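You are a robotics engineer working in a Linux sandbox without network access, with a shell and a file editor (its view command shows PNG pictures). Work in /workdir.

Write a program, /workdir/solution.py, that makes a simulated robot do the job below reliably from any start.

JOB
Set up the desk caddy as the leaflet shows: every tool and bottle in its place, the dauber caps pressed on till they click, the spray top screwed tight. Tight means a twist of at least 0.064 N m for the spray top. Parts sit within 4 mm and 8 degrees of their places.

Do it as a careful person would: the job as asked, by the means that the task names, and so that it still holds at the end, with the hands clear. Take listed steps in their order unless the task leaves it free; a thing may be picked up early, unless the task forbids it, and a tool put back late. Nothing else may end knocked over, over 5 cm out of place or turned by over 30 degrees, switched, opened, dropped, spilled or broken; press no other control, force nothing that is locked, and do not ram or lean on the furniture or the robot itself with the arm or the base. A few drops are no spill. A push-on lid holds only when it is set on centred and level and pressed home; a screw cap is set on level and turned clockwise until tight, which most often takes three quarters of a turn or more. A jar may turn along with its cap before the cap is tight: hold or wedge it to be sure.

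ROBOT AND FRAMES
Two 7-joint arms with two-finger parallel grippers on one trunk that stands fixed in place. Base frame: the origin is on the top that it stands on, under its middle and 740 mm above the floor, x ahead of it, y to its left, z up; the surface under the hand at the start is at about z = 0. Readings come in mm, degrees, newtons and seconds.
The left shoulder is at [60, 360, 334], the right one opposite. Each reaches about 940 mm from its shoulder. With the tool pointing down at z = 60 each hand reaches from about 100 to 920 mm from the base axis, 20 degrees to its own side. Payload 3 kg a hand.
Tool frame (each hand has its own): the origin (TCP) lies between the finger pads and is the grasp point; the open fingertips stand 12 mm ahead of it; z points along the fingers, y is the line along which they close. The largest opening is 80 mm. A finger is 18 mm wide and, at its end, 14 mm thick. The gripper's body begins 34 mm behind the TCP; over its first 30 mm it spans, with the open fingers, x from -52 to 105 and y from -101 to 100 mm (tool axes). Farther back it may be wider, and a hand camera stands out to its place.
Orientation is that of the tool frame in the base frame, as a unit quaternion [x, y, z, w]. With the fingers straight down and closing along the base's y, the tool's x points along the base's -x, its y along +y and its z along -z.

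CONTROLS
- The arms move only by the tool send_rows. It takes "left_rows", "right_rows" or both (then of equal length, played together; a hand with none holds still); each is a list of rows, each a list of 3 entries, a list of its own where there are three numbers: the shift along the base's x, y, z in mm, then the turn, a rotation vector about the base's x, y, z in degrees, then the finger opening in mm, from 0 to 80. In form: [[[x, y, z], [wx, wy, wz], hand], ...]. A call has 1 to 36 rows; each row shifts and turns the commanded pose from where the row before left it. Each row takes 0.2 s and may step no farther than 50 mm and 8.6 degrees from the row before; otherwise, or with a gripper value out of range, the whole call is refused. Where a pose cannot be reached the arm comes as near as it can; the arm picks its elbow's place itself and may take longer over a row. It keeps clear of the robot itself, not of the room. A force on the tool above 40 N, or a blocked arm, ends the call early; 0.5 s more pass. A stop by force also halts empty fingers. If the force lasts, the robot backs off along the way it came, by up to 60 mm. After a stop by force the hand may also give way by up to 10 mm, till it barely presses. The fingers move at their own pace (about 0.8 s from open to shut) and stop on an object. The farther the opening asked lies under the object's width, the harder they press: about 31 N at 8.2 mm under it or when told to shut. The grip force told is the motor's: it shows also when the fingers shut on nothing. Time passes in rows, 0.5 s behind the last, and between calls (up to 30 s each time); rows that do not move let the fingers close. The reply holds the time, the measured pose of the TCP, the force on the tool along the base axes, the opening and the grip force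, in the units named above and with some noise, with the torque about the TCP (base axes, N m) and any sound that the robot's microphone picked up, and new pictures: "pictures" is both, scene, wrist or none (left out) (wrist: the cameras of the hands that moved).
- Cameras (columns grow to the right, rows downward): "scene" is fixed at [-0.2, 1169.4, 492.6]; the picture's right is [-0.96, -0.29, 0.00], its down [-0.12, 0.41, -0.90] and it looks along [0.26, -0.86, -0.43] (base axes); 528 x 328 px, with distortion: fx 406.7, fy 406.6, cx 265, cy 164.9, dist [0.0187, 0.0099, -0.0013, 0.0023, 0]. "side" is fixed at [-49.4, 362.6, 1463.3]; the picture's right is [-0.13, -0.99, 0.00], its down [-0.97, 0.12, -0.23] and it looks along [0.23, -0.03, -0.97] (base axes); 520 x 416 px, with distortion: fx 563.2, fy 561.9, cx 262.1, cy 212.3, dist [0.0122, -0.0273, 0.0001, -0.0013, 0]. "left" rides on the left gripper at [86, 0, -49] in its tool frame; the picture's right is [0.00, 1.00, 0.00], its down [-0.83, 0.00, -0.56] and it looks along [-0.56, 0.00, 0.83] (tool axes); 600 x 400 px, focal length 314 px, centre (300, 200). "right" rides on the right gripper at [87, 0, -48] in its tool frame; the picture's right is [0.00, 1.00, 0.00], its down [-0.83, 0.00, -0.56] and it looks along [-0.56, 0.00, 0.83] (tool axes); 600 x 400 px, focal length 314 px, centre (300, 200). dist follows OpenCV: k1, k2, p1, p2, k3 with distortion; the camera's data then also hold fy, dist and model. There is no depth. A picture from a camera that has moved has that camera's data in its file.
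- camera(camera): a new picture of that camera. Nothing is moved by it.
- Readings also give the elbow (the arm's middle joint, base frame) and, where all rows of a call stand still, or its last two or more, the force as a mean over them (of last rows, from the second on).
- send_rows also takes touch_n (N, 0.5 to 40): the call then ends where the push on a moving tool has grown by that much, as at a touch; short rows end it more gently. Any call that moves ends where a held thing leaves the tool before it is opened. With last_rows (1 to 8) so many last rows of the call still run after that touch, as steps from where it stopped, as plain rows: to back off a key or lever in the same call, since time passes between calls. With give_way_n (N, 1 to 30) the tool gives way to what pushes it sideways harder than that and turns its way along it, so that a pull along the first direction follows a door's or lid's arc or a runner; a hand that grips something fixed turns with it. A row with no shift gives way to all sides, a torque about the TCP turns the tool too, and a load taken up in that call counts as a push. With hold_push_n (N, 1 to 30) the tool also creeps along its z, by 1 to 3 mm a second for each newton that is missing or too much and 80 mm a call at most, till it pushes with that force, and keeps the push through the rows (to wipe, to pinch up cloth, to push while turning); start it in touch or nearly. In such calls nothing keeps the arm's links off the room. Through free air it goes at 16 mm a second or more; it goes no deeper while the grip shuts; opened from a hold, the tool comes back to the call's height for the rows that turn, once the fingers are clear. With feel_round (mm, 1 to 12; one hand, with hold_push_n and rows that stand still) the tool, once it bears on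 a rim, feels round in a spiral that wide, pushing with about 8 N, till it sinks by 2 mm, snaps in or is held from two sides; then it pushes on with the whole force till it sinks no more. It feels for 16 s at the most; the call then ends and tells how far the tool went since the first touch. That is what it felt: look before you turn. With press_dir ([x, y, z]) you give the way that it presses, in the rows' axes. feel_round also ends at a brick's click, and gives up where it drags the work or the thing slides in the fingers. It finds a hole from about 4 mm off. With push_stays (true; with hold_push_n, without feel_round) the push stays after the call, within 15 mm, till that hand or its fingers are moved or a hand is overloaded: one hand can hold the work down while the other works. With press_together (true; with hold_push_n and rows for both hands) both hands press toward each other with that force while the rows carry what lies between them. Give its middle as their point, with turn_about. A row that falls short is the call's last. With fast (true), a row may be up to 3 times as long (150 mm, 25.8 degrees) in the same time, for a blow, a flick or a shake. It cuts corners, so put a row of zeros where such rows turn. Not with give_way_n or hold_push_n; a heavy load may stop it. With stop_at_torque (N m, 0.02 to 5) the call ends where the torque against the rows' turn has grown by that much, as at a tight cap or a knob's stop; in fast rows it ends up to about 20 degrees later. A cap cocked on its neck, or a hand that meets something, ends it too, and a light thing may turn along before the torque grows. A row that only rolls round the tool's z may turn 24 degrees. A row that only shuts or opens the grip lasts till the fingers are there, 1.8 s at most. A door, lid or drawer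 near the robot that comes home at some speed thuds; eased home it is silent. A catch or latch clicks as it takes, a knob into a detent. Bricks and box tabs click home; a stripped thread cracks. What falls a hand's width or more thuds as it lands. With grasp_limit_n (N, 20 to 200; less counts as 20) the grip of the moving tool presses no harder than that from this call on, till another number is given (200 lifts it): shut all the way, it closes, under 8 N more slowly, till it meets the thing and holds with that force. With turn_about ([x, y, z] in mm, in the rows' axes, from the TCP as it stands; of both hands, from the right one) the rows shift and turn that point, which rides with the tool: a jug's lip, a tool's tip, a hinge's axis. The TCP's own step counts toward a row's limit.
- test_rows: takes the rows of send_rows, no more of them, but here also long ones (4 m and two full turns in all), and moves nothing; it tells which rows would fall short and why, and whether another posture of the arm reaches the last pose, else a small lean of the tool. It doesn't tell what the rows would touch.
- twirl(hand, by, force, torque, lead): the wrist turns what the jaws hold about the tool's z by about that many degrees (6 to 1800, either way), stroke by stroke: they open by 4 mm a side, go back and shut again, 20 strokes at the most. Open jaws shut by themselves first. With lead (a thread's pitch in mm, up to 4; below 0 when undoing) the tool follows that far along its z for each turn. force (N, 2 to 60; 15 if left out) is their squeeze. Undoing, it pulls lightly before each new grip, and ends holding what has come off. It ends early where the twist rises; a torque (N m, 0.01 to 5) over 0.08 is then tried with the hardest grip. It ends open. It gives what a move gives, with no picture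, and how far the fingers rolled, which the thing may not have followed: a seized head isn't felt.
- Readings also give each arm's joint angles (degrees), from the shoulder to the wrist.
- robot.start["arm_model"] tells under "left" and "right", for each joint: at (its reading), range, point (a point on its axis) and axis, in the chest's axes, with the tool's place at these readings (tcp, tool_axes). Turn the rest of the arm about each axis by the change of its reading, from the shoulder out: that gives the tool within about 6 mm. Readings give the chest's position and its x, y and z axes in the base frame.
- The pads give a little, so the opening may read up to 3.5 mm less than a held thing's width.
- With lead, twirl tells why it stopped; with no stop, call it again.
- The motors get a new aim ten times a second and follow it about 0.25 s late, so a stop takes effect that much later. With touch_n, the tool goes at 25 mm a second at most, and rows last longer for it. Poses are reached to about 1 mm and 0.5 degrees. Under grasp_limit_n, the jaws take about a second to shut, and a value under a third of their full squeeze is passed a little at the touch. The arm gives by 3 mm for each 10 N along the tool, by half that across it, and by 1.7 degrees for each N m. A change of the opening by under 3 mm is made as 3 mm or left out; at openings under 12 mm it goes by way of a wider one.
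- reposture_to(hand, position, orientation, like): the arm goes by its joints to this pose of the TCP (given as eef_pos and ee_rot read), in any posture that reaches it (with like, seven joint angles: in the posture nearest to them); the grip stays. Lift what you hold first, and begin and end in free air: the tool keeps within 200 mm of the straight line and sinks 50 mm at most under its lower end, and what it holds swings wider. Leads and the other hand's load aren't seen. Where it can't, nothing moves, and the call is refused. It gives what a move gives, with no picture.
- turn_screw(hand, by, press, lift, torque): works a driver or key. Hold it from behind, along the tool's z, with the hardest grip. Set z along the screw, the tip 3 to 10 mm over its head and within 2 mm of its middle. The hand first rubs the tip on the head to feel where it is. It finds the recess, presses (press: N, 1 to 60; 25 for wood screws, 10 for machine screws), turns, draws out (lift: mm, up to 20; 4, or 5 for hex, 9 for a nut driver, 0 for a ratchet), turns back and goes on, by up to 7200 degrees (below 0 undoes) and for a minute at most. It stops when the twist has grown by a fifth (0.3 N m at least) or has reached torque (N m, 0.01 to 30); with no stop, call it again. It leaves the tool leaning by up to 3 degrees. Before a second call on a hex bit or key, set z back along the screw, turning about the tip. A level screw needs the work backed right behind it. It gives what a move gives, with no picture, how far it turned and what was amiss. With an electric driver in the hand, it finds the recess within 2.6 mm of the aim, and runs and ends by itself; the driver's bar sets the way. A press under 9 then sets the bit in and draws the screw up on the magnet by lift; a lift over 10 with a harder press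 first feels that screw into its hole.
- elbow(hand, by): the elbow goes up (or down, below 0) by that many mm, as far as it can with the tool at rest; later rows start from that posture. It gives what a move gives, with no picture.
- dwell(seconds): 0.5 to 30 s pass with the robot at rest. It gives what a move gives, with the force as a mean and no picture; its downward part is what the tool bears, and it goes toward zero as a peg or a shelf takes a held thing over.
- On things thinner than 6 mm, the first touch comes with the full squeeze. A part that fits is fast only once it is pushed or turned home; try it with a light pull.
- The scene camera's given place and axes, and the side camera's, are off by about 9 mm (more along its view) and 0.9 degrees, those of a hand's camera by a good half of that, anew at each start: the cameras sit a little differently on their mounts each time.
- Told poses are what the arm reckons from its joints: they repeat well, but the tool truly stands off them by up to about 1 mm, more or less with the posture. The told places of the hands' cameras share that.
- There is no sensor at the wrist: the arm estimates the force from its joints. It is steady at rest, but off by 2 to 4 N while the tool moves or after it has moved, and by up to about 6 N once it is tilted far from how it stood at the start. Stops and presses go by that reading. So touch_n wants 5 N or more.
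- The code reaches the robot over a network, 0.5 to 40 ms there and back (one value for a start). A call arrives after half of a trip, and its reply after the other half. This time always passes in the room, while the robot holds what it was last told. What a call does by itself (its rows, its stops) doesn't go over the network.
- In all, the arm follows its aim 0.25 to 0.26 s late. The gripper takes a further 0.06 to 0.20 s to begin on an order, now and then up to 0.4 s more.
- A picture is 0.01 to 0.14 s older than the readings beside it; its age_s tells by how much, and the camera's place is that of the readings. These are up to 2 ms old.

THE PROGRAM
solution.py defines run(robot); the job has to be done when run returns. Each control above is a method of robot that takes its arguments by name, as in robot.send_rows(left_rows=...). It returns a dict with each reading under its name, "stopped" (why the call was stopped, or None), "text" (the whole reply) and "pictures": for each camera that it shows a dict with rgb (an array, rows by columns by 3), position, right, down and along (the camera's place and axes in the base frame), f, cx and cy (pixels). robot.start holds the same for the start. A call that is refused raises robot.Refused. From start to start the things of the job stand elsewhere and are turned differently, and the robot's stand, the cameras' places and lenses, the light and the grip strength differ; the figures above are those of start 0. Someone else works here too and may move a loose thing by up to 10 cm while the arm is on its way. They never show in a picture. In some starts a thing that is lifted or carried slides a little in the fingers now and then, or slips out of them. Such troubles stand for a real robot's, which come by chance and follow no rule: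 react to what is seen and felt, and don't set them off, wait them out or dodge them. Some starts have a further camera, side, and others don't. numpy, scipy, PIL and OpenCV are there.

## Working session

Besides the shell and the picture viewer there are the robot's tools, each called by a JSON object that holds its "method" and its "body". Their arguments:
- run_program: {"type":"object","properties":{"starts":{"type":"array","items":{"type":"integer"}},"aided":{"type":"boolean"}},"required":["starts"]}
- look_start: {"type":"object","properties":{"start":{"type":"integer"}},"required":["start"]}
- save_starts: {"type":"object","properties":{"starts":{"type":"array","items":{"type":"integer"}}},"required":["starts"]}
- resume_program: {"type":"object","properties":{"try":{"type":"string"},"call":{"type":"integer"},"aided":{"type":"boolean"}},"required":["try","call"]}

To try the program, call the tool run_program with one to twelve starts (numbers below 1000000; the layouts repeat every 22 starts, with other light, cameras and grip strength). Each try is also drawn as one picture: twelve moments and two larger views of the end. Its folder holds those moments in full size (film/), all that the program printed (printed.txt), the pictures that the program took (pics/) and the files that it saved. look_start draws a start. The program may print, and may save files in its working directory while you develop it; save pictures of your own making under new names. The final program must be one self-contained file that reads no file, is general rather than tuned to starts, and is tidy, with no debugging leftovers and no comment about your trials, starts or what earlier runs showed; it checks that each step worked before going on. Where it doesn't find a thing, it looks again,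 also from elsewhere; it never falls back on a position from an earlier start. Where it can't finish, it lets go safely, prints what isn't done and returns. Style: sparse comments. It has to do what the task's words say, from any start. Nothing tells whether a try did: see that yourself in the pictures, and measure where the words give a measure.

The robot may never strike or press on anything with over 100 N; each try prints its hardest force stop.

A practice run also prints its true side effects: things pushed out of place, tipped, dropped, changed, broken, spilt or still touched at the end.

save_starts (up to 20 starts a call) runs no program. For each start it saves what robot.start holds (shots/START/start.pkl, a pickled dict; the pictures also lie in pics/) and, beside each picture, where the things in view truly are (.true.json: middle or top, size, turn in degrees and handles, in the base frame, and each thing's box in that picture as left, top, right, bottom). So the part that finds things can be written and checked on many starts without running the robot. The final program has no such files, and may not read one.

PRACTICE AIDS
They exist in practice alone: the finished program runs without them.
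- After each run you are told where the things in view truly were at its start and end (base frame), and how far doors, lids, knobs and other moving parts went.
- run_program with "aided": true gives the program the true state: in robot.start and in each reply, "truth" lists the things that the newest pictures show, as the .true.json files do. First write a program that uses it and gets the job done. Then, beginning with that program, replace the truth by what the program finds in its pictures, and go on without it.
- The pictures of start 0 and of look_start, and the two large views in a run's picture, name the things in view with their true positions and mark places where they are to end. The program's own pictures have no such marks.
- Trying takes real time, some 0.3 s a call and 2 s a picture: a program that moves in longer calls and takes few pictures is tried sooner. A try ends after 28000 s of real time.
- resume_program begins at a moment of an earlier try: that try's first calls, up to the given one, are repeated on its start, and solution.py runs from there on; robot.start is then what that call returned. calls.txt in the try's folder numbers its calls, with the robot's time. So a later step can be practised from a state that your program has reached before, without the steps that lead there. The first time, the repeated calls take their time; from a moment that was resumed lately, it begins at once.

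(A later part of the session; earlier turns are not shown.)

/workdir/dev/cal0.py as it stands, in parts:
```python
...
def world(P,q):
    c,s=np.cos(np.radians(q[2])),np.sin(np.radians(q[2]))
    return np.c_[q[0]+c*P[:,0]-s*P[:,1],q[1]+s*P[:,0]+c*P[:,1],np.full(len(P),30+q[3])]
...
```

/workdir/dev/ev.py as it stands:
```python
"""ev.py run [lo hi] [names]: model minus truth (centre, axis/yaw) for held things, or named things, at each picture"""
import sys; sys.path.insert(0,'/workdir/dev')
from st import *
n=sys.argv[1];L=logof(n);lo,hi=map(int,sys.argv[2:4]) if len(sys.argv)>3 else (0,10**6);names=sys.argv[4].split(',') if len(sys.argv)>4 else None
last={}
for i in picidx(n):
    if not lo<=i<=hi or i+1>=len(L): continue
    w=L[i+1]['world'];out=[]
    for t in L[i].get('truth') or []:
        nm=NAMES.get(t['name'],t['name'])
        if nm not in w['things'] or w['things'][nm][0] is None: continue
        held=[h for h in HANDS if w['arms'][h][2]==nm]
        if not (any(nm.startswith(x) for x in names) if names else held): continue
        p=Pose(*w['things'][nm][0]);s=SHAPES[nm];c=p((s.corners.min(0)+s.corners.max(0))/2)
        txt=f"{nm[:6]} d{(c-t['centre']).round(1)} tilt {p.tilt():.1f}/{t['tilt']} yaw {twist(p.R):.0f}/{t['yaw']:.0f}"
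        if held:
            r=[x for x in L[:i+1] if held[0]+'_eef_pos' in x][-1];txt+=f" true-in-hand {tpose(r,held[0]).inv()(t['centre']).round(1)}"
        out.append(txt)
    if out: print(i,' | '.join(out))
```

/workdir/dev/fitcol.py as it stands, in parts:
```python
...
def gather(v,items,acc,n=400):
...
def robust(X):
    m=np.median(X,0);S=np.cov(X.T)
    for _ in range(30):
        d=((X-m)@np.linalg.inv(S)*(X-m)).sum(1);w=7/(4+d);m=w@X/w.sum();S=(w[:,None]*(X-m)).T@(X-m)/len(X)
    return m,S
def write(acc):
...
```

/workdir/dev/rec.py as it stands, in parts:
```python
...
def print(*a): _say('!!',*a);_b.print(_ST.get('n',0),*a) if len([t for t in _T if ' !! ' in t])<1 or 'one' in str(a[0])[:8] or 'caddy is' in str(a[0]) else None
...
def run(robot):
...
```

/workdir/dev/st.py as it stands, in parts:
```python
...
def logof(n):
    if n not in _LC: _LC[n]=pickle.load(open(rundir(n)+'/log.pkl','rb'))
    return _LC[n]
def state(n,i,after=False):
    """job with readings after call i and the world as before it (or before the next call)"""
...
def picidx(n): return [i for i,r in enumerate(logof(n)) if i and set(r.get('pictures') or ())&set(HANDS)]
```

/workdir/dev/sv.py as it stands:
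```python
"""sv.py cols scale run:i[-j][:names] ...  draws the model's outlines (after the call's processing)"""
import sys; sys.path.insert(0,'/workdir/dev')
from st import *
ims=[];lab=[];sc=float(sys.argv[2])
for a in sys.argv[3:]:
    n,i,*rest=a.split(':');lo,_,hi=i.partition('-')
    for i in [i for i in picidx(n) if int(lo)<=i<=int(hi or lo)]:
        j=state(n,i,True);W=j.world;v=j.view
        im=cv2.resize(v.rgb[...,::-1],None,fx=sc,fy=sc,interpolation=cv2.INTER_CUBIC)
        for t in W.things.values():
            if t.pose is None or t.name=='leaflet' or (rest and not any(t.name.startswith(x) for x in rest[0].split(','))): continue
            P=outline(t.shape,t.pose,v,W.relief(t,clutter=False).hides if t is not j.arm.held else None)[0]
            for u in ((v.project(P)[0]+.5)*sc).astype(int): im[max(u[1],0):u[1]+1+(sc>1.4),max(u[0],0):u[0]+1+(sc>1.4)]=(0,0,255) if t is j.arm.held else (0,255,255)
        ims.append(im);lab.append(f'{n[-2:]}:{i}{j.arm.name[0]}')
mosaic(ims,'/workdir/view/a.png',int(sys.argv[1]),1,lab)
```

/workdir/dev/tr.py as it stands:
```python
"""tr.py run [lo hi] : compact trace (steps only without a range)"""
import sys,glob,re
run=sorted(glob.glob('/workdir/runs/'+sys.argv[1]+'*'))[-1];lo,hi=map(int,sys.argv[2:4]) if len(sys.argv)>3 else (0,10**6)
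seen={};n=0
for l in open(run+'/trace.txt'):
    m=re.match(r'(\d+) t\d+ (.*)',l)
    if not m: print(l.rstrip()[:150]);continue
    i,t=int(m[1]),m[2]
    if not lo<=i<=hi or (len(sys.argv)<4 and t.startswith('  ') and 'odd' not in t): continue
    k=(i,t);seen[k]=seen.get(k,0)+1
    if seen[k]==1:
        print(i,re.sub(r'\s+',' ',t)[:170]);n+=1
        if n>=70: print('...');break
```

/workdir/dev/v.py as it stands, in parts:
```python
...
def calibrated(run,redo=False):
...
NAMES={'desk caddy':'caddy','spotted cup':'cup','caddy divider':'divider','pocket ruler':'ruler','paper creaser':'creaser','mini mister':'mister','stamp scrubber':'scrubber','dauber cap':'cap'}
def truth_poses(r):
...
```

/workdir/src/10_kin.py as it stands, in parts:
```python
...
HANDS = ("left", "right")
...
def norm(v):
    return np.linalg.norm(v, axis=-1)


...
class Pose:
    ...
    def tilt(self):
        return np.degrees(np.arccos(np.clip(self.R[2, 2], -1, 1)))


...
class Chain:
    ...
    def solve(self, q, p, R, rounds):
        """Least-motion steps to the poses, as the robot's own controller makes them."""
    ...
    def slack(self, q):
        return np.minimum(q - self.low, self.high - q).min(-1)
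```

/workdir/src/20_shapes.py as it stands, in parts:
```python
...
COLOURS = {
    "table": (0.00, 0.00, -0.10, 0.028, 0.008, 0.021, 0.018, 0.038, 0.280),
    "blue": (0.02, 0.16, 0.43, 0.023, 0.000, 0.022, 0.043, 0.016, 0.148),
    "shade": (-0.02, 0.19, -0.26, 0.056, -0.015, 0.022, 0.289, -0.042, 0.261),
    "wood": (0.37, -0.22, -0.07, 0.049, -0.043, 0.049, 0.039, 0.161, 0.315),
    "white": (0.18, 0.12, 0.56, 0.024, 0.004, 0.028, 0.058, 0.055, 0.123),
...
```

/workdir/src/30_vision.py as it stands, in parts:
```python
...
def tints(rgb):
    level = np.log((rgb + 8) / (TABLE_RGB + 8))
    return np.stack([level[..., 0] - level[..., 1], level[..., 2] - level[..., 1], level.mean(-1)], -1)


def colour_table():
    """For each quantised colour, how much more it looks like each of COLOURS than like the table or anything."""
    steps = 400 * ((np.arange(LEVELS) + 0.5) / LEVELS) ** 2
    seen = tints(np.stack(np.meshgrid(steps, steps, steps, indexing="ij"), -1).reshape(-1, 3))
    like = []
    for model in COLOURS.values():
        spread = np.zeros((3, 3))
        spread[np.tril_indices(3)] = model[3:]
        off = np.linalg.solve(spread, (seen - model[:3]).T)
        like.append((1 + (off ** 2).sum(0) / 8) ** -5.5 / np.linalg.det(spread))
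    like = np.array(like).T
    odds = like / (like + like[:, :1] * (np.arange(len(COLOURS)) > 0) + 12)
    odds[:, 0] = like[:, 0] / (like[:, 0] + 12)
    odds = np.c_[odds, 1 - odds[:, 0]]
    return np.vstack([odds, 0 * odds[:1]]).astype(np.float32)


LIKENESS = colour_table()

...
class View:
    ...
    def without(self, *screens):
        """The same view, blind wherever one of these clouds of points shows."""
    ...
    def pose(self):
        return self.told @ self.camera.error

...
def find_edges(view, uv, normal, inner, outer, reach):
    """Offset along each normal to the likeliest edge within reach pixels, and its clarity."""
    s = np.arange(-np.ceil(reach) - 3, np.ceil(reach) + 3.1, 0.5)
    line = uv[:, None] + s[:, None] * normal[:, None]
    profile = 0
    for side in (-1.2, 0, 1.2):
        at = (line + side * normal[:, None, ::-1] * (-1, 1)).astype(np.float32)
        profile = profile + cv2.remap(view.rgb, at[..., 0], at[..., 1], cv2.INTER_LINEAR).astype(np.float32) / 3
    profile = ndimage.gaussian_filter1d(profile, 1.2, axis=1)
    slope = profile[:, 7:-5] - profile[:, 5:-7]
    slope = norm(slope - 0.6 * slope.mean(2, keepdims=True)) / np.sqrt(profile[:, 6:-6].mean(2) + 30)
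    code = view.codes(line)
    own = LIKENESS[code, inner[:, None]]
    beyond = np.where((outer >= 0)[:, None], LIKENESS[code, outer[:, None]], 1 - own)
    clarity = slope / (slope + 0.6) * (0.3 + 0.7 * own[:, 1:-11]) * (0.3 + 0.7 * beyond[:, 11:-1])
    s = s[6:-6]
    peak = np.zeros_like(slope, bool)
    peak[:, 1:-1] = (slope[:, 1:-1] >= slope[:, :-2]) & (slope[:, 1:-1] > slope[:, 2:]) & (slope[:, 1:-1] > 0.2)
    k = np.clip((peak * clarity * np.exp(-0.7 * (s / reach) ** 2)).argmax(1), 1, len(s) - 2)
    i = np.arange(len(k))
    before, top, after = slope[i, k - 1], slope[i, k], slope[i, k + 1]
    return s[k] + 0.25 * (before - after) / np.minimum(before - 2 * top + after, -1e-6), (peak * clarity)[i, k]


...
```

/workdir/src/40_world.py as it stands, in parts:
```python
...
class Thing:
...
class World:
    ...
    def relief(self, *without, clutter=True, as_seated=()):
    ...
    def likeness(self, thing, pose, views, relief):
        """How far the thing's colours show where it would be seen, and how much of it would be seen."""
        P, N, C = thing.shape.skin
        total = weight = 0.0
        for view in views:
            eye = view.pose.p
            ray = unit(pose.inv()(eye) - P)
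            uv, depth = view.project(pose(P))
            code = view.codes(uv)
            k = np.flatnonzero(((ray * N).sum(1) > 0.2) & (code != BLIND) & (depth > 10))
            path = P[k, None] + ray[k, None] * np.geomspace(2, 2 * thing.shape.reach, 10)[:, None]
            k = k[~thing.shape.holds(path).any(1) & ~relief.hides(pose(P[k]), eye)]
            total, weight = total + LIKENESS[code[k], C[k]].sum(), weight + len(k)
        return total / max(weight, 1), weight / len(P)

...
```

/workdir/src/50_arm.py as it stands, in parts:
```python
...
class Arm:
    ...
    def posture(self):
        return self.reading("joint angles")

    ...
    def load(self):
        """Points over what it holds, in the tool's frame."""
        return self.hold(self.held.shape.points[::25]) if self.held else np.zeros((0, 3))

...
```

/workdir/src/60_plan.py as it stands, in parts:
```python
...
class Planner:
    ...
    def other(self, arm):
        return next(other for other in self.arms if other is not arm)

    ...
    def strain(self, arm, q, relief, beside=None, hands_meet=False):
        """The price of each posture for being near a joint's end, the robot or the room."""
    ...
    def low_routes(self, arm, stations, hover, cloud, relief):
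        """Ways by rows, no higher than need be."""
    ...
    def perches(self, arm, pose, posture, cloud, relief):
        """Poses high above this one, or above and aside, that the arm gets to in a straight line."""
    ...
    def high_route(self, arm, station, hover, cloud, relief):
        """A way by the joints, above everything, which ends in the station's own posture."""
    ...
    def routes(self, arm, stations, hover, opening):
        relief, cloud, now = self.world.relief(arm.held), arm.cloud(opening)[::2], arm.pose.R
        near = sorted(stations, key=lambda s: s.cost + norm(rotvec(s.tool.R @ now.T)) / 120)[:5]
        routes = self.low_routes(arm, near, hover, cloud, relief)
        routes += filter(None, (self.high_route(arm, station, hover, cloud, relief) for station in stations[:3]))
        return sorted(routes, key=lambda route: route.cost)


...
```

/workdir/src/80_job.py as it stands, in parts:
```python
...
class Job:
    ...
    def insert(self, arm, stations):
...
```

```bash
cd /workdir && cat > dev/fitcol2.py <<'EOF'
"""fitcol2.py [write] run...: colours from the close views of job runs (poses that agree with the truth), plus the surveys"""
import sys; sys.path.insert(0,'/workdir/dev')
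from st import *
import fitcol
def good_items(j):
    T={NAMES.get(t['name'],t['name']):t for t in j.rec.get('truth') or []};items={}
    for n,t in j.world.things.items():
        if t.pose is None or n=='leaflet': continue
        if n in T:
            c=t.pose((t.shape.corners.min(0)+t.shape.corners.max(0))/2)
            if norm(c-T[n]['centre'])>3.5 or abs(t.pose.tilt()-T[n]['tilt'])>2: continue
        elif t.kind not in('cap','spray top','rack','holder'): continue
        items[n]=(t.shape,t.pose)
    return items
if __name__=='__main__':
    acc={};stats={}
    for n in sys.argv[2:]:
        last=None
        for i in picidx(n):
            j=state(n,i,True)
            if j.arm.pose.p[2]>300 or j.world['rack'].pose is None: continue
            key=tuple((j.arm.pose.p/10).round())
            if key in stats.setdefault(n,set()): continue
            stats[n].add(key);items=good_items(j);v=j.view
            if j.arm.held: vw=v.without(j.arm.held.pose(j.arm.held.shape.points[::5]))
            for nm in items:
                if norm(items[nm][1].p-v.pose.p)<400:
                    t=j.world[nm];u=v if not j.arm.held or t is j.arm.held else vw
                    if sys.argv[1]=='eval':
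                        like,seen=j.world.likeness(t,t.pose,[u],j.world.relief(t,clutter=False))
                        if seen>.08: acc.setdefault(t.kind,[]).append((like,n[-2:],i))
            if sys.argv[1]!='eval': fitcol.gather(v,items,acc)
    if sys.argv[1]=='eval':
        for k,l in acc.items(): l.sort();print(k,len(l),np.percentile([x[0] for x in l],[5,20,50]),[f'{a:.2f}@{b}:{c}' for a,b,c in l[:3]])
    else:
        pickle.dump(acc,open('/workdir/dev/acc_%s.pkl'%sys.argv[1],'wb'))
EOF
export OMP_NUM_THREADS=1; (time python dev/fitcol2.py eval 030_start49 030_start59 030_start64 029_start59) 2>&1 | grep -v "^$\|user\|sys" & python dev/fitcol2.py a 030_start49 030_start59 030_start64 029_start59; wait
python - <<'EOF'
import sys; sys.path.insert(0,'/workdir/dev')
from fitcol import *
acc=pickle.load(open('/workdir/dev/acc_a.pkl','rb'));names=list(COLOURS)
for c,l in sorted(acc.items()):
    X=np.vstack(l)
    if len(X)<50 or c>=len(names): continue
    m,S=robust(X[::max(1,len(X)//20000)]);o=COLOURS[names[c]];Lc=np.zeros((3,3));Lc[np.tril_indices(3)]=o[3:]
    print('%-7s'%names[c],len(X),'mean',m,'was',np.array(o[:3]),'sd',np.sqrt(np.diag(S)),'was',norm(Lc))
EOF
```

```text
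caddy 74 [0.51 0.69 0.8 ] ['0.03@59:72', '0.44@49:1107', '0.50@64:441']
holder 60 [0.6  0.74 0.8 ] ['0.37@49:493', '0.45@64:469', '0.55@59:86']
divider 41 [0.53 0.62 0.73] ['0.51@49:204', '0.52@49:83', '0.53@49:1165']
spritz bottle 56 [0.23 0.45 0.55] ['0.16@64:441', '0.20@64:497', '0.22@64:488']
spray top 47 [0.44 0.59 0.71] ['0.19@59:151', '0.24@59:72', '0.44@64:281']
teal dauber 63 [0.27 0.39 0.49] ['0.00@49:493', '0.19@49:498', '0.26@49:303']
black dauber 30 [0.22 0.25 0.34] ['0.21@49:1199', '0.22@49:235', '0.22@49:238']
cap 186 [0.68 0.77 0.84] ['0.46@49:1107', '0.54@64:226', '0.59@64:518']
scrubber 54 [0.48 0.53 0.6 ] ['0.46@49:1196', '0.46@49:229', '0.47@64:506']
dome brush 48 [0.68 0.74 0.77] ['0.58@49:113', '0.67@59:127', '0.67@49:263']
mister 57 [0.57 0.63 0.72] ['0.50@49:244', '0.52@49:625', '0.55@49:1196']
pink dauber 44 [0.15 0.29 0.52] ['0.10@49:493', '0.14@64:260', '0.14@49:1199']
rack 22 [0.65 0.7  0.73] ['0.64@49:592', '0.65@49:589', '0.68@64:490']
glue pen 5 [0.44 0.58 0.62] ['0.39@49:290', '0.62@64:482', '0.62@49:771']
detail brush 7 [0.47 0.56 0.6 ] ['0.43@64:843', '0.55@64:482', '0.60@64:558']
mop brush 6 [0.55 0.6  0.64] ['0.53@64:485', '0.60@49:493', '0.61@64:482']
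creaser 24 [0.1  0.56 0.74] ['0.04@49:570', '0.06@49:565', '0.30@64:895']
ruler 8 [0.61 0.65 0.82] ['0.60@64:482', '0.63@64:485', '0.69@64:895']
cup 2 [0.77 0.78 0.79] ['0.77@59:83', '0.82@59:109']
real	2m5.352s
table   124653 mean [ 0.   -0.   -0.03] was [ 0.   0.  -0.1] sd [0.02 0.01 0.12] was [0.03 0.02 0.28]
blue    5401 mean [0.03 0.17 0.28] was [0.02 0.16 0.43] sd [0.03 0.02 0.24] was [0.02 0.02 0.15]
shade   1240 mean [ 0.04  0.17 -0.2 ] was [-0.02  0.19 -0.26] sd [0.14 0.06 0.46] was [0.06 0.03 0.39]
wood    13909 mean [ 0.37 -0.21  0.17] was [ 0.37 -0.22 -0.07] sd [0.05 0.06 0.31] was [0.05 0.07 0.36]
white   18608 mean [0.19 0.13 0.59] was [0.18 0.12 0.56] sd [0.01 0.01 0.1 ] was [0.02 0.03 0.15]
black   9002 mean [ 0.16  0.08 -1.11] was [ 0.16  0.06 -1.1 ] sd [0.07 0.04 0.47] was [0.08 0.05 0.37]
teal    3041 mean [-0.41  0.11 -0.47] was [-0.52  0.06 -0.52] sd [0.23 0.04 0.26] was [0.24 0.03 0.26]
pink    2527 mean [ 0.61  0.23 -0.19] was [ 0.66  0.22 -0.17] sd [0.11 0.04 0.22] was [0.08 0.04 0.22]
navy    4626 mean [ 0.1   0.65 -0.95] was [ 0.05  0.74 -1.12] sd [0.11 0.19 0.29] was [0.12 0.19 0.32]
lilac   5438 mean [0.31 0.34 0.02] was [ 0.32  0.36 -0.06] sd [0.05 0.07 0.34] was [0.05 0.09 0.4 ]
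slate   993 mean [ 0.16  0.3  -0.42] was [ 0.16  0.3  -0.33] sd [0.03 0.02 0.17] was [0.06 0.03 0.15]
red     4225 mean [ 0.57  0.1  -0.01] was [0.58 0.09 0.02] sd [0.26 0.03 0.32] was [0.23 0.03 0.29]
pale    1601 mean [ 0.25  0.08 -0.09] was [ 0.26  0.04 -0.03] sd [0.05 0.04 0.24] was [0.03 0.03 0.21]
rose    129 mean [0.34 0.07 0.2 ] was [0.34 0.08 0.16] sd [0.05 0.03 0.19] was [0.04 0.03 0.23]
steel   5420 mean [0.21 0.04 0.26] was [0.21 0.03 0.22] sd [0.04 0.03 0.23] was [0.04 0.04 0.3 ]
cream   3190 mean [ 0.24 -0.15  0.53] was [ 0.25 -0.17  0.43] sd [0.04 0.04 0.12] was [0.06 0.05 0.15]
mint    1047 mean [-0.2  -0.04  0.15] was [-0.22 -0.05  0.11] sd [0.08 0.02 0.2 ] was [0.05 0.03 0.19]
denim   903 mean [ 0.06  0.31 -0.18] was [ 0.08  0.27 -0.17] sd [0.03 0.05 0.29] was [0.04 0.05 0.19]
card    3069 mean [0.21 0.06 0.08] was [0.22 0.04 0.34] sd [0.03 0.03 0.22] was [0.04 0.04 0.18]
ply     308 mean [ 0.32 -0.13  0.39] was [ 0.35 -0.18  0.3 ] sd [0.04 0.06 0.15] was [0.05 0.07 0.27]
frost   8093 mean [0.17 0.12 0.23] was [0.14 0.08 0.07] sd [0.03 0.03 0.16] was [0.03 0.03 0.14]
tan     361 mean [ 0.2  -0.09 -0.64] was [ 0.16 -0.06 -0.55] sd [0.07 0.04 0.31] was [0.07 0.04 0.28]
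mirror  780 mean [ 0.05  0.04 -0.1 ] was [ 0.01 -0.03 -0.3 ] sd [0.07 0.08 0.22] was [0.04 0.04 0.16]
hair    1060 mean [ 0.16  0.07 -0.97] was [ 0.16  0.06 -0.98] sd [0.09 0.04 0.6 ] was [0.1  0.05 0.58]
chrome  296 mean [ 0.23 -0.01  0.11] was [ 0.2   0.01 -0.03] sd [0.06 0.08 0.25] was [0.05 0.07 0.26]
ivory   3645 mean [ 0.22 -0.03  0.43] was [0.2  0.01 0.53] sd [0.03 0.05 0.27] was [0.04 0.05 0.14]
glaze   1517 mean [ 0.18  0.08 -0.05] was [ 0.16  0.06 -0.15] sd [0.1  0.05 0.25] was [0.07 0.04 0.26]
```

```bash
cd /workdir && export OMP_NUM_THREADS=1 && for r in runs/00[89]_start*; do cp $r/cal2.pkl $r/cal.pkl; done; cat > dev/fitcol3.py <<'EOF'
"""combines survey colours with dev/acc_*.pkl and rewrites COLOURS"""
import sys; sys.path.insert(0,'/workdir/dev')
from fitcol import *
f='/workdir/dev/survey_acc.pkl'
if not os.path.exists(f):
    acc={}
    for run in SURV:
        L,V,cams,p=calibrated(run);T={n:Pose(*a) for n,a in pickle.load(open(run+'/found2.pkl','rb')).items()}
        tr=truth_poses(L[0])
        if 'cup' in tr: T['cup']=tr['cup']
        items={n:(Thing(n).shape,q) for n,q in T.items() if n!='leaflet'}
        for v in V: gather(v,items,acc)
    pickle.dump({c:np.vstack(l) for c,l in acc.items()},open(f,'wb'))
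A=pickle.load(open(f,'rb'));B={}
for g in glob.glob('/workdir/dev/acc_*.pkl'):
    for c,l in pickle.load(open(g,'rb')).items(): B.setdefault(c,[]).extend(l)
acc={}
for c in A:
    b=np.vstack(B[c]) if c in B else A[c][:0];n=min(len(A[c]),max(len(b),2000));r=np.random.default_rng(0)
    acc[c]=[r.permutation(np.vstack([r.permutation(A[c])[:n],r.permutation(b)[:n]]))]
write(acc)
EOF
python dev/fitcol3.py > /dev/null; python - <<'EOF'
p='/workdir/src/30_vision.py';s=open(p).read()
s=s.replace("def colour_table():","def colour_table(leeway):")
s=s.replace("        off = np.linalg.solve(spread,","        spread = np.linalg.cholesky(spread @ spread.T + np.diag(leeway) ** 2 * bool(like))\n        off = np.linalg.solve(spread,")
s=s.replace("LIKENESS = colour_table()","LIKENESS, LENIENT = colour_table((0, 0, 0)), colour_table((0.03, 0.03, 0.25))")
s=s.replace("own = LIKENESS[code, inner[:, None]]","own = LENIENT[code, inner[:, None]]").replace("LIKENESS[code, outer[:, None]]","LENIENT[code, outer[:, None]]")
open(p,'w').write(s)
p='/workdir/src/40_world.py';s=open(p).read()
s=s.replace("total + LIKENESS[code[k], C[k]].sum()","total + LENIENT[code[k], C[k]].sum()")
open(p,'w').write(s)
EOF
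python dev/fitcol2.py eval 030_start59 030_start64 029_start59 | cut -c1-110; cat dev/t_world.py | head -30
```

```text
caddy 38 [0.79 0.87 0.92] ['0.09@59:72', '0.74@59:78', '0.79@59:66']
holder 22 [0.6  0.71 0.82] ['0.55@64:469', '0.60@59:86', '0.65@59:115']
spray top 21 [0.39 0.54 0.76] ['0.34@59:151', '0.39@59:72', '0.54@64:763']
divider 15 [0.77 0.78 0.8 ] ['0.77@64:441', '0.77@64:537', '0.78@64:431']
teal dauber 34 [0.62 0.68 0.74] ['0.58@59:109', '0.59@64:260', '0.64@64:226']
pink dauber 20 [0.54 0.7  0.82] ['0.49@64:260', '0.55@64:263', '0.66@64:431']
cap 59 [0.86 0.91 0.93] ['0.72@59:145', '0.84@64:163', '0.85@59:97']
black dauber 5 [0.43 0.49 0.57] ['0.40@59:109', '0.51@59:124', '0.57@59:100']
dome brush 22 [0.78 0.8  0.84] ['0.71@59:127', '0.78@59:115', '0.79@59:86']
mister 25 [0.73 0.77 0.8 ] ['0.70@64:431', '0.73@64:293', '0.74@64:537']
scrubber 20 [0.65 0.68 0.7 ] ['0.64@64:293', '0.65@64:843', '0.66@64:518']
spritz bottle 21 [0.33 0.37 0.6 ] ['0.24@64:441', '0.33@64:497', '0.36@64:506']
rack 12 [0.73 0.75 0.77] ['0.72@64:490', '0.73@64:485', '0.75@64:482']
glue pen 1 [0.78 0.78 0.78] ['0.78@64:482']
detail brush 5 [0.68 0.7  0.71] ['0.67@64:843', '0.71@64:482', '0.71@64:485']
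mop brush 2 [0.6  0.61 0.63] ['0.59@64:485', '0.66@64:482']
creaser 6 [0.61 0.84 0.87] ['0.54@64:895', '0.84@64:485', '0.86@64:482']
ruler 4 [0.74 0.78 0.82] ['0.73@64:895', '0.81@64:485', '0.83@64:482']
cup 2 [0.84 0.84 0.86] ['0.83@59:109', '0.88@59:83']
import sys; sys.path.insert(0,'/workdir/dev')
from v import *
runs=SURV if sys.argv[1]=='all' else [SURV[int(i)] for i in sys.argv[1].split(',')]
res={};ims=[]
for run in runs:
    L,V,cams,p=calibrated(run);T=truth_poses(L[0]);V=[v for v in V if v.pose.p[2]>370]
    W=World([np.array([60,360,334.]),np.array([60,-360,334.])]);W['caddy'].pose=p
    t0=time.time();W.map_clutter(V);res.setdefault('map',[]).append((0,0,time.time()-t0))
    for n in ('leaflet','rack','holder','cup',*DAUBERS,'spritz bottle','mister','scrubber','dome brush',*CAPS,'spray top'):
        t0=time.time();th=W[n]
        area=DESK if n!='leaflet' else ((400,p.p[1]-250),(800,p.p[1]+250))
        q,sure=W.find(th,V,area,shape=LOADED.get(n));th.pose=q
        def err(n):
            th=W[n]
            if th.pose is None: return 999
            return norm(th.centre-T[n](th.shape.centre)) if n in T else -1
        res.setdefault(n,[]).append((err(n),sure,time.time()-t0))
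        for m,o in STANDS.get(n,{}).items():
            if q is not None: W[m].pose,sure=W.settle(W[m],q@o,V,W.relief(clutter=False),4)
            res.setdefault(m,[]).append((err(m),sure,0))
    W.map_clutter(V)
    pickle.dump({n:(t.pose.p,t.pose.R) for n,t in W.things.items() if t.pose is not None},open(run+'/found2.pkl','wb'))
    pickle.dump(W.clutter[::5,::5],open(run+'/clutter.pkl','wb'))
    W.wall=900;a=np.sqrt(W.relief(clutter=False).widened[0]/300).clip(0,1);b=np.sqrt(W.clutter/300).clip(0,1)
    im=(np.dstack([a,a,b])*255).astype(np.uint8)[::-1,::-1][60:520,80:-80];ims.append(im)
mosaic(ims,'/workdir/view/a.png',4,.4,[r[-2:] for r in runs])
for n,r in res.items():
    r=np.array(r);print('%-14s'%n,'err',' '.join('%.1f'%a for a in r[:,0] if a>2),'| sure',' '.join('%.0f'%(100*a) for a in r[:,1]),'| t %.1f'%r[:,2].mean())
```

```bash
cd /workdir && export OMP_NUM_THREADS=1 && python - <<'EOF'
import sys; sys.path.insert(0,'/workdir/dev')
from st import *
for n in ('030_start59','030_start64','030_start49'):
    L=logof(n)
    for h in HANDS:
        X=np.array([tints(np.array(L[i+1]['world']['arms'][h][1],float)) for i in picidx(n) if h in L[i]['pictures'] and i+1<len(L)]+([tints(state(n,72).arm.camera.table)] if n[-2:]=='59' and h=='right' else []))
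        print(n[-2:],h,len(X),'survey',np.median(X[:8],0),X[:8].std(0),'later min',X[8:].min(0),'max',X[8:].max(0))
EOF
```

```text
59 left 10 survey [0.01 0.02 0.13] [0.01 0.01 0.09] later min [-0.01  0.   -0.  ] max [0.01 0.01 0.03]
59 right 13 survey [-0.05  0.04  0.01] [0.   0.   0.08] later min [-0.04  0.04 -0.3 ] max [0.   0.2  0.31]
64 left 118 survey [0.03 0.03 0.03] [0.01 0.01 0.06] later min [-0.01 -0.01 -0.43] max [0.05 0.04 0.19]
64 right 126 survey [0.02 0.03 0.02] [0.01 0.01 0.11] later min [-0.    0.01 -0.49] max [0.06 0.05 0.29]
49 left 176 survey [-0.    0.05  0.15] [0.01 0.01 0.08] later min [-0.04  0.02 -0.28] max [0.02 0.06 0.26]
49 right 153 survey [-0.01  0.04  0.09] [0.01 0.01 0.07] later min [-0.03  0.02 -0.26] max [0.02 0.05 0.27]
```

```bash
cd /workdir && export OMP_NUM_THREADS=1 && python dev/tr.py 030_start49 586 611; python dev/ev.py 030_start49 476 612 | cut -c1-120 | grep -v "glue"; python dev/sv.py 3 .75 030_start49:555-566:creaser 030_start49:592-610:ruler
```

```text
588  travel right [302. 373. 40.] c3.2 q[58, 67, 24, 60, -27, 58, -5]
589  sight ruler [1.4 2. 0. ] 0.3 0.74
590  feel False left [ 0.4 0.9 -0.2] F[-1. -2. 1.]
592  hold [ -5.3 -0.8 -16.1] [0.3 6.4 0.2] like 0.75 w 20.7 SLID
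592 insert ruler right s129 b84 y-90 c0.6
592 !! ruler: the right hand finds no way there
592 hand_over ruler right s129 b84 y-90 -> s42 b-90 y-180
597  travel right [ 435. -158. 269.] c0.0 q[9, 16, -2, 119, 44, 108, -6]
604  travel left [416. 38. 232.] c0.0 q[33, 2, -7, 140, 68, 64, -148]
605  hold [ 1. 0.1 -0. ] [-0. 0. -0.] like 0.19 w 20.7 
608  feel True left [ 6.9 13.6 10.5] F[-0. 0. -1.]
611 !! ruler: the hand met something
611 hand_over ruler right s130 b84 y-90 -> s42 b-90 y-180
481 mop br d[1.5 0.5 1.4] tilt 90.5/90 yaw -3/177 true-in-hand [-12.1  -0.2   4.6]
491 mop br d[-0.3 -1.   0.7] tilt 13.8/14 yaw -164/-6 true-in-hand [-11.4  -0.5   3.9]
493 mop br d[ 0.7 -1.   0.7] tilt 13.8/14 yaw -164/-6 true-in-hand [-11.2   0.4   4. ]
498 mop br d[ 0.5 -1.9  0.8] tilt 13.8/14 yaw -164/-6 true-in-hand [-31.2   1.2  21. ]
506 mop br d[-0.2  1.1  0.8] tilt 0.0/0 yaw 87/-116 true-in-hand [-30.7  -0.6  21.1]
508 mop br d[-1.   1.1  0.4] tilt 0.0/0 yaw 87/-116 true-in-hand [-30.6   0.   20.4]
515 mop br d[-0.4  1.9 -0.6] tilt 0.2/1 yaw 87/-116 true-in-hand [-29.8  -1.   19.8]
522 mop br d[-0.8  2.3 -2.4] tilt 0.1/2 yaw 87/-115 true-in-hand [-28.5  -0.9  18.4]
529 mop br d[-1.   1.9 -4.9] tilt 0.2/2 yaw 87/-115 true-in-hand [-26.3  -0.5  17.3]
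536 mop br d[-0.6  2.1 -6.3] tilt 0.2/1 yaw 72/-130 true-in-hand [-25.1  -0.5  16.5]
546 mop br d[-4.7  4.7 -1.1] tilt 89.9/91 yaw -90/45 true-in-hand [-24.2   0.   17.3]
555 crease d[ 0.7 -0.2  0.3] tilt 89.4/90 yaw 178/177 true-in-hand [-4.4 -0.2 -0.6]
563 crease d[ 1.5 -0.9  1.6] tilt 43.0/44 yaw -170/-167 true-in-hand [-3.3 -1.  -0.5]
565 crease d[ 1.5 -0.9  1.6] tilt 43.0/44 yaw -170/-167 true-in-hand [-3.4 -1.  -0.4]
570 crease d[ 0.5 -0.9  0.6] tilt 42.8/44 yaw -170/-167 true-in-hand [-1.  -0.1 42.4]
579 crease d[ 1.4 -0.6  1.9] tilt 0.5/1 yaw -92/-92 true-in-hand [-1.2 -0.  42.7]
592 ruler d[ 0.5 -2.8 -7.8] tilt 83.4/90 yaw 177/178 true-in-hand [-56.    0.1   3.7]
605 ruler d[-6.9  3.1 -0.5] tilt 36.4/39 yaw 61/65 true-in-hand [-56.3  -0.1   4.2]
607 ruler d[-6.9  4.1 -0.5] tilt 36.4/39 yaw 61/65 true-in-hand [-56.1  -0.6   3.8]
```

View /workdir/view/a.png

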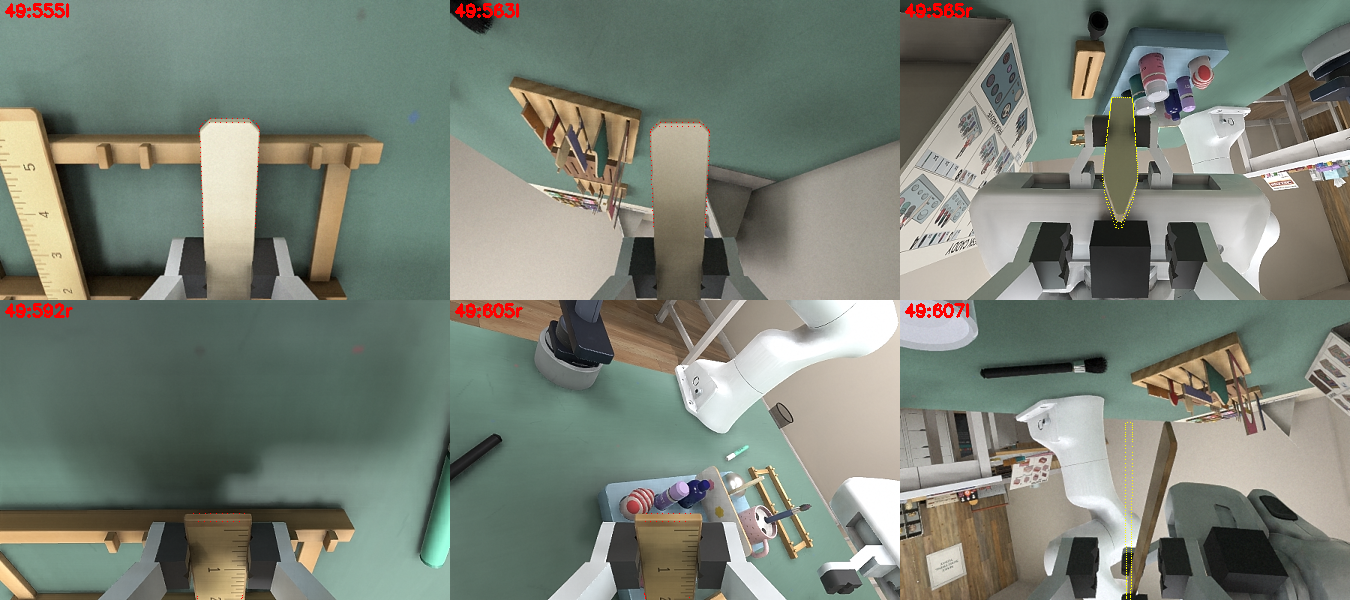

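```bash
cd /workdir && export OMP_NUM_THREADS=1 && cat > dev/t_stuck.py <<'EOF'
import sys; sys.path.insert(0,'/workdir/dev')
from st import *
for a in sys.argv[1:]:
    n,i,h=a.split(':');j=state(n,int(i),True);arm=j.arms[HANDS.index(h)];P=j.planner
    print('==',a,arm.pose.p.round(),arm.posture.round(),'held',arm.held and arm.held.name,'other',P.other(arm).pose.p.round())
    relief,cloud=j.world.relief(arm.held),arm.cloud(None)[::2]
    print('strain now',P.strain(arm,arm.posture[None],relief,P.other(arm).posture),'slack',arm.chain.slack(arm.posture[None]),'low',len(P.low_routes(arm,[arm.berth],0,cloud,relief)),'perches',[(p.p.round(),q.round()) for p,q in P.perches(arm,arm.pose,arm.posture,cloud,relief)][:2],'high',P.high_route(arm,arm.berth,0,cloud,relief) is not None)
    for r in P.routes(arm,[arm.berth],0,None)[:3]: print('  route %.1f'%r.cost,len(r.swings))
EOF
python dev/t_stuck.py 030_start59:72:right 030_start64:895:left 030_start49:592:right; python dev/tr.py 030_start59 64 72; python dev/tr.py 030_start49 464 470;  python dev/tr.py 030_start64 880 881
```

```text
== 030_start59:72:right [337. 226. 110.] [ 18.  52.  55. 102. -51.  55. -82.] held divider other [204. 754. 380.]
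strain now [0.37] slack [47.3] low 0 perches [(array([337., 226., 420.]), array([ 12.,  34.,  73.,  83., -32.,  86., -93.])), (array([337., 226., 360.]), array([ 10.,  36.,  72.,  91., -34.,  78., -91.]))] high False
== 030_start64:895:left [278. 487.  52.] [ -48.    3.   13.  169. -124.   18.  -18.] held detail brush other [ 204. -754.  380.]
strain now [2.64] slack [4.7] low 0 perches [(array([450., 588., 240.]), array([ -35.,  -13.,    6.,  153.,  -32.,   28., -107.]))] high False
== 030_start49:592:right [303. 376.  40.] [ 58.  68.  24.  57. -26.  60.  -6.] held ruler other [-304.  570.  380.]
strain now [0.57] slack [30.5] low 0 perches [(array([275., 291., 240.]), array([ 45.,  33.,  32.,  91., -19.,  62.,  -5.]))] high True
  route 15.0 3
65  travel right [481. 154. 103.] c3.0 q[16, 46, 40, 98, -37, 50, -16]
66  sight divider [ 0.4 -1.5 0. ] -0.1 0.85
67  feel False left [-0.3 -0.5 0.2] F[ 1. -0. 1.]
69  hold [-1. 0.3 0.1] [-0.3 0.2 -0.1] like 0.68 w 2.9 
69 insert divider right s68 b-0 y-180 c0.0
71  travel right [337. 226. 110.] c0.0 q[18, 52, 55, 102, -51, 55, -82]
72  hold [-0.2 1. -0. ] [-0. -0. -0.2] like 0.02 w 2.9 
72  sight caddy [ 0.7 -1.2 0. ] 0.2 0.01
72 !! divider: the caddy doesn't look as it should
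72 seek caddy
72 !! divider: the right hand finds no way there
72 !! black dauber: the right hand finds no way there
72 !! teal dauber: the right hand finds no way there
72 !! pink dauber: the right hand finds no way there
72 !! spritz bottle: the right hand finds no way there
72 !! mister: the right hand finds no way there
72 !! scrubber: the right hand finds no way there
72 !! dome brush: the right hand finds no way there
72 !! cup: the right hand finds no way there
72 !! creaser: the right hand finds no way there
72 !! ruler: the right hand finds no way there
72 inspect 
72 !! Not done: divider, black dauber, teal dauber, pink dauber, first cap, second cap, third cap, spritz bottle, mister, scrubber, spray top, dome brush, cup, glue pen, det
464  sight detail brush [1. 0.6 0. ] 0.0 0.31
464 take mop brush right s90 b-68 y0 c13.4 at [263.1 508.8 20. ] y177.3 t90
469  travel left [203. 755. 380.] c0.0 q[-67, -25, -2, 137, -1, 67, 1]
470 !! mop brush: the right hand finds no way there
470 take mop brush right s90 b68 y0 c14.0 at [263.1 508.8 20. ] y177.3 t90
470 take mop brush right s72 b75 y0 c23.9 at [263.1 508.8 20. ] y177.3 t90
470 take mop brush right s72 b-75 y0 c23.9 at [263.1 508.8 20. ] y177.3 t90
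880  sight caddy [ 0. -0. 0.] 0.0 0.45
880  find caddy [333.6 132.9 0. ] y-91.1 t0 0.25
880  seek [333.6 132.9 -0. ] y-91.1 t0
880 take mop brush right s92 b-60 y0 c15.7 at [290.9 535. 20. ] y164.5 t90
881 !! mop brush: the right hand finds no way there
881 take mop brush right s92 b60 y0 c15.7 at [290.9 535. 20. ] y164.5 t90
881 take mop brush right s90 b75 y0 c21.9 at [290.9 535. 20. ] y164.5 t90
881 take mop brush left s52 b-68 y0 c23.0 at [290.9 535. 20. ] y164.5 t90
```

```bash
cd /workdir && python dev/tr.py 030_start64 200 217 | cut -c1-200; python dev/tr.py 030_start49 119 175 | grep -v "travel\|sight\|hold" | cut -c1-160; python dev/tr.py 030_start64 290 430 | grep push | awk 'NR%10==1 || NR>108' | cut -c1-80 ; grep "push" runs/030_start64/trace.txt | awk '$1>395 && $1<430 {printf "%s/%s ", $6, $8}'
```

```text
200  hold [-0.3 -0.9 0.3] [ 0. -0.5 -0. ] like 0.89 w 31.6 
200 insert third cap right s14 b0 y-195 c3.0
202  travel right [375. 15. 110.] c3.0 q[61, 14, -10, 139, 4, 27, -88]
203  hold [-0. -1.2 0.2] [ 0. -0.4 -0. ] like 0.95 w 31.6 
203  sight caddy [ 0.7 -0.5 0. ] 0.1 0.72
203  aim [ 1.1 -1.1 -26. ] [-0.1 -0. -0. ]
204  feel True left [ 0.4 0.5 12.4] F[ 1. -1. 1.]
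205  push [376.4 14.7 91.2] Fz8 Tz0.18 
206  feel True left [-0.2 0.9 12.4] F[ 0. -1. 5.]
207 !! third cap: it won't go in
207 insert third cap right s14 b0 y-195 c3.0
209  travel right [377. 15. 111.] c3.0 q[58, 14, -8, 139, 3, 27, -87]
210  hold [-0. -1.2 0. ] [0.5 1.8 0.3] like 0.95 w 31.6 SLID
210  sight caddy [0.1 0.3 0. ] 0.0 0.77
210  aim [ -0.6 -0.4 -26.2] [1. 1.9 0. ]
212  hold [-0.1 0.2 0.1] [-0. 0. 0.] like 0.98 w 31.6 
212  sight caddy [-0.1 0.2 0. ] 0.0 0.74
212  aim [ -0. 0. -25.2] [-0.2 0.1 0. ]
213  feel True left [ 0. -0.1 11.9] F[-0. -0. 1.]
214  push [376.5 15.1 85.2] Fz8 Tz0.07 
215  odd {'heard': 'snap'}
215  feel True left [0.7 0. 4.5] F[ 1. -1. 1.]
217  sight third cap [ 1.3 -1.5 0. ] -0.0 0.81
217 take spritz bottle right s57 b0 y0 c1.3 at [399.7 -93.8 0. ] y0.0 t0
119 insert first cap right s13 b0 y-165 c3.0
122  aim [ 0.2 0.6 -25.3] [-0.3 -0.3 0. ]
123  feel True left [0.6 1.3 5.6] F[-1. -1. 2.]
125 press first cap
129  feel True left [0.9 1.1 6.4] F[1. 1. 1.]
130  odd {'heard': 'snap'}
130  push [363. 126.5 101.1] Fz30 Tz-0.12 
132 take second cap left s14 b0 y0 c3.7 at [ 364.3 -238.5 0. ] y0.0 t0
146  feel False left [0.2 0.1 0.2] F[-1. 0. 1.]
148 insert second cap left s14 b-0 y-75 c3.0
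151  aim [ -0.6 -0.2 -25.6] [ 0.1 -0. -0. ]
152  feel True left [ 0.4 -0.1 5. ] F[-1. 0. 2.]
154 press second cap
158  feel True left [-0.1 -0.2 6.4] F[-0. -0. 3.]
159  odd {'heard': 'snap'}
159  push [360.1 72.1 101.7] Fz31 Tz0.01 
161 take third cap left s14 b0 y0 c3.0 at [ 379.5 -153.9 0. ] y-0.0 t0
165  feel False left [0.5 0.3 0. ] F[-1. 0. 0.]
167 insert third cap left s14 b-0 y-15 c3.0
170  aim [ -0.2 0.6 -25.2] [-0. 0.1 0. ]
171  feel True left [ 0.7 -0.3 11.9] F[-2. -1. 0.]
172  push [357.3 23.4 85.2] Fz2 Tz0.14 stopped in row 10 (left hand): it sank and bears again, or is held from two sides; the commanded pose is now the measured
173  feel True left [ 0.2 -0.3 5.2] F[-2. 0. 2.]
175 press third cap
303  push [295.5 116.5 92.7] Fz18 Tz0.21 
317  push [295.1 116.5 90.7] Fz18 Tz0.01 
331  push [295. 116.5 88.3] Fz17 Tz0.15 
345  push [295.2 117. 89.9] Fz17 Tz0.08 
359  push [295.8 116.3 86.5] Fz16 Tz0.02 
373  push [294.6 116.4 84.4] Fz18 Tz0.05 
387  push [295.3 116.9 83.9] Fz16 Tz0.43 
84./Fz16 84./Fz20 84./Fz17 84./Fz16 84./Fz16 84./Fz18 84./Fz18 85.6]/Tz0.09 84.9]/Tz0.18 84.7]/Tz0.33 84.7]/Tz0.24 84.7]/Tz0.37 84.6]/Tz0.26 84.5]/Tz0.23 84.5]/Tz0.21 84.4]/Tz0.3 86.1]/Tz-0.02 86.1]/Tz0.32 85.9]/Tz0.38 85.8]/Tz0.2 85.8]/Tz0.25 85.8]/Tz0.11 85.9]/Tz0.19 85.8]/Tz0.24 85.8]/Tz0.25 
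```

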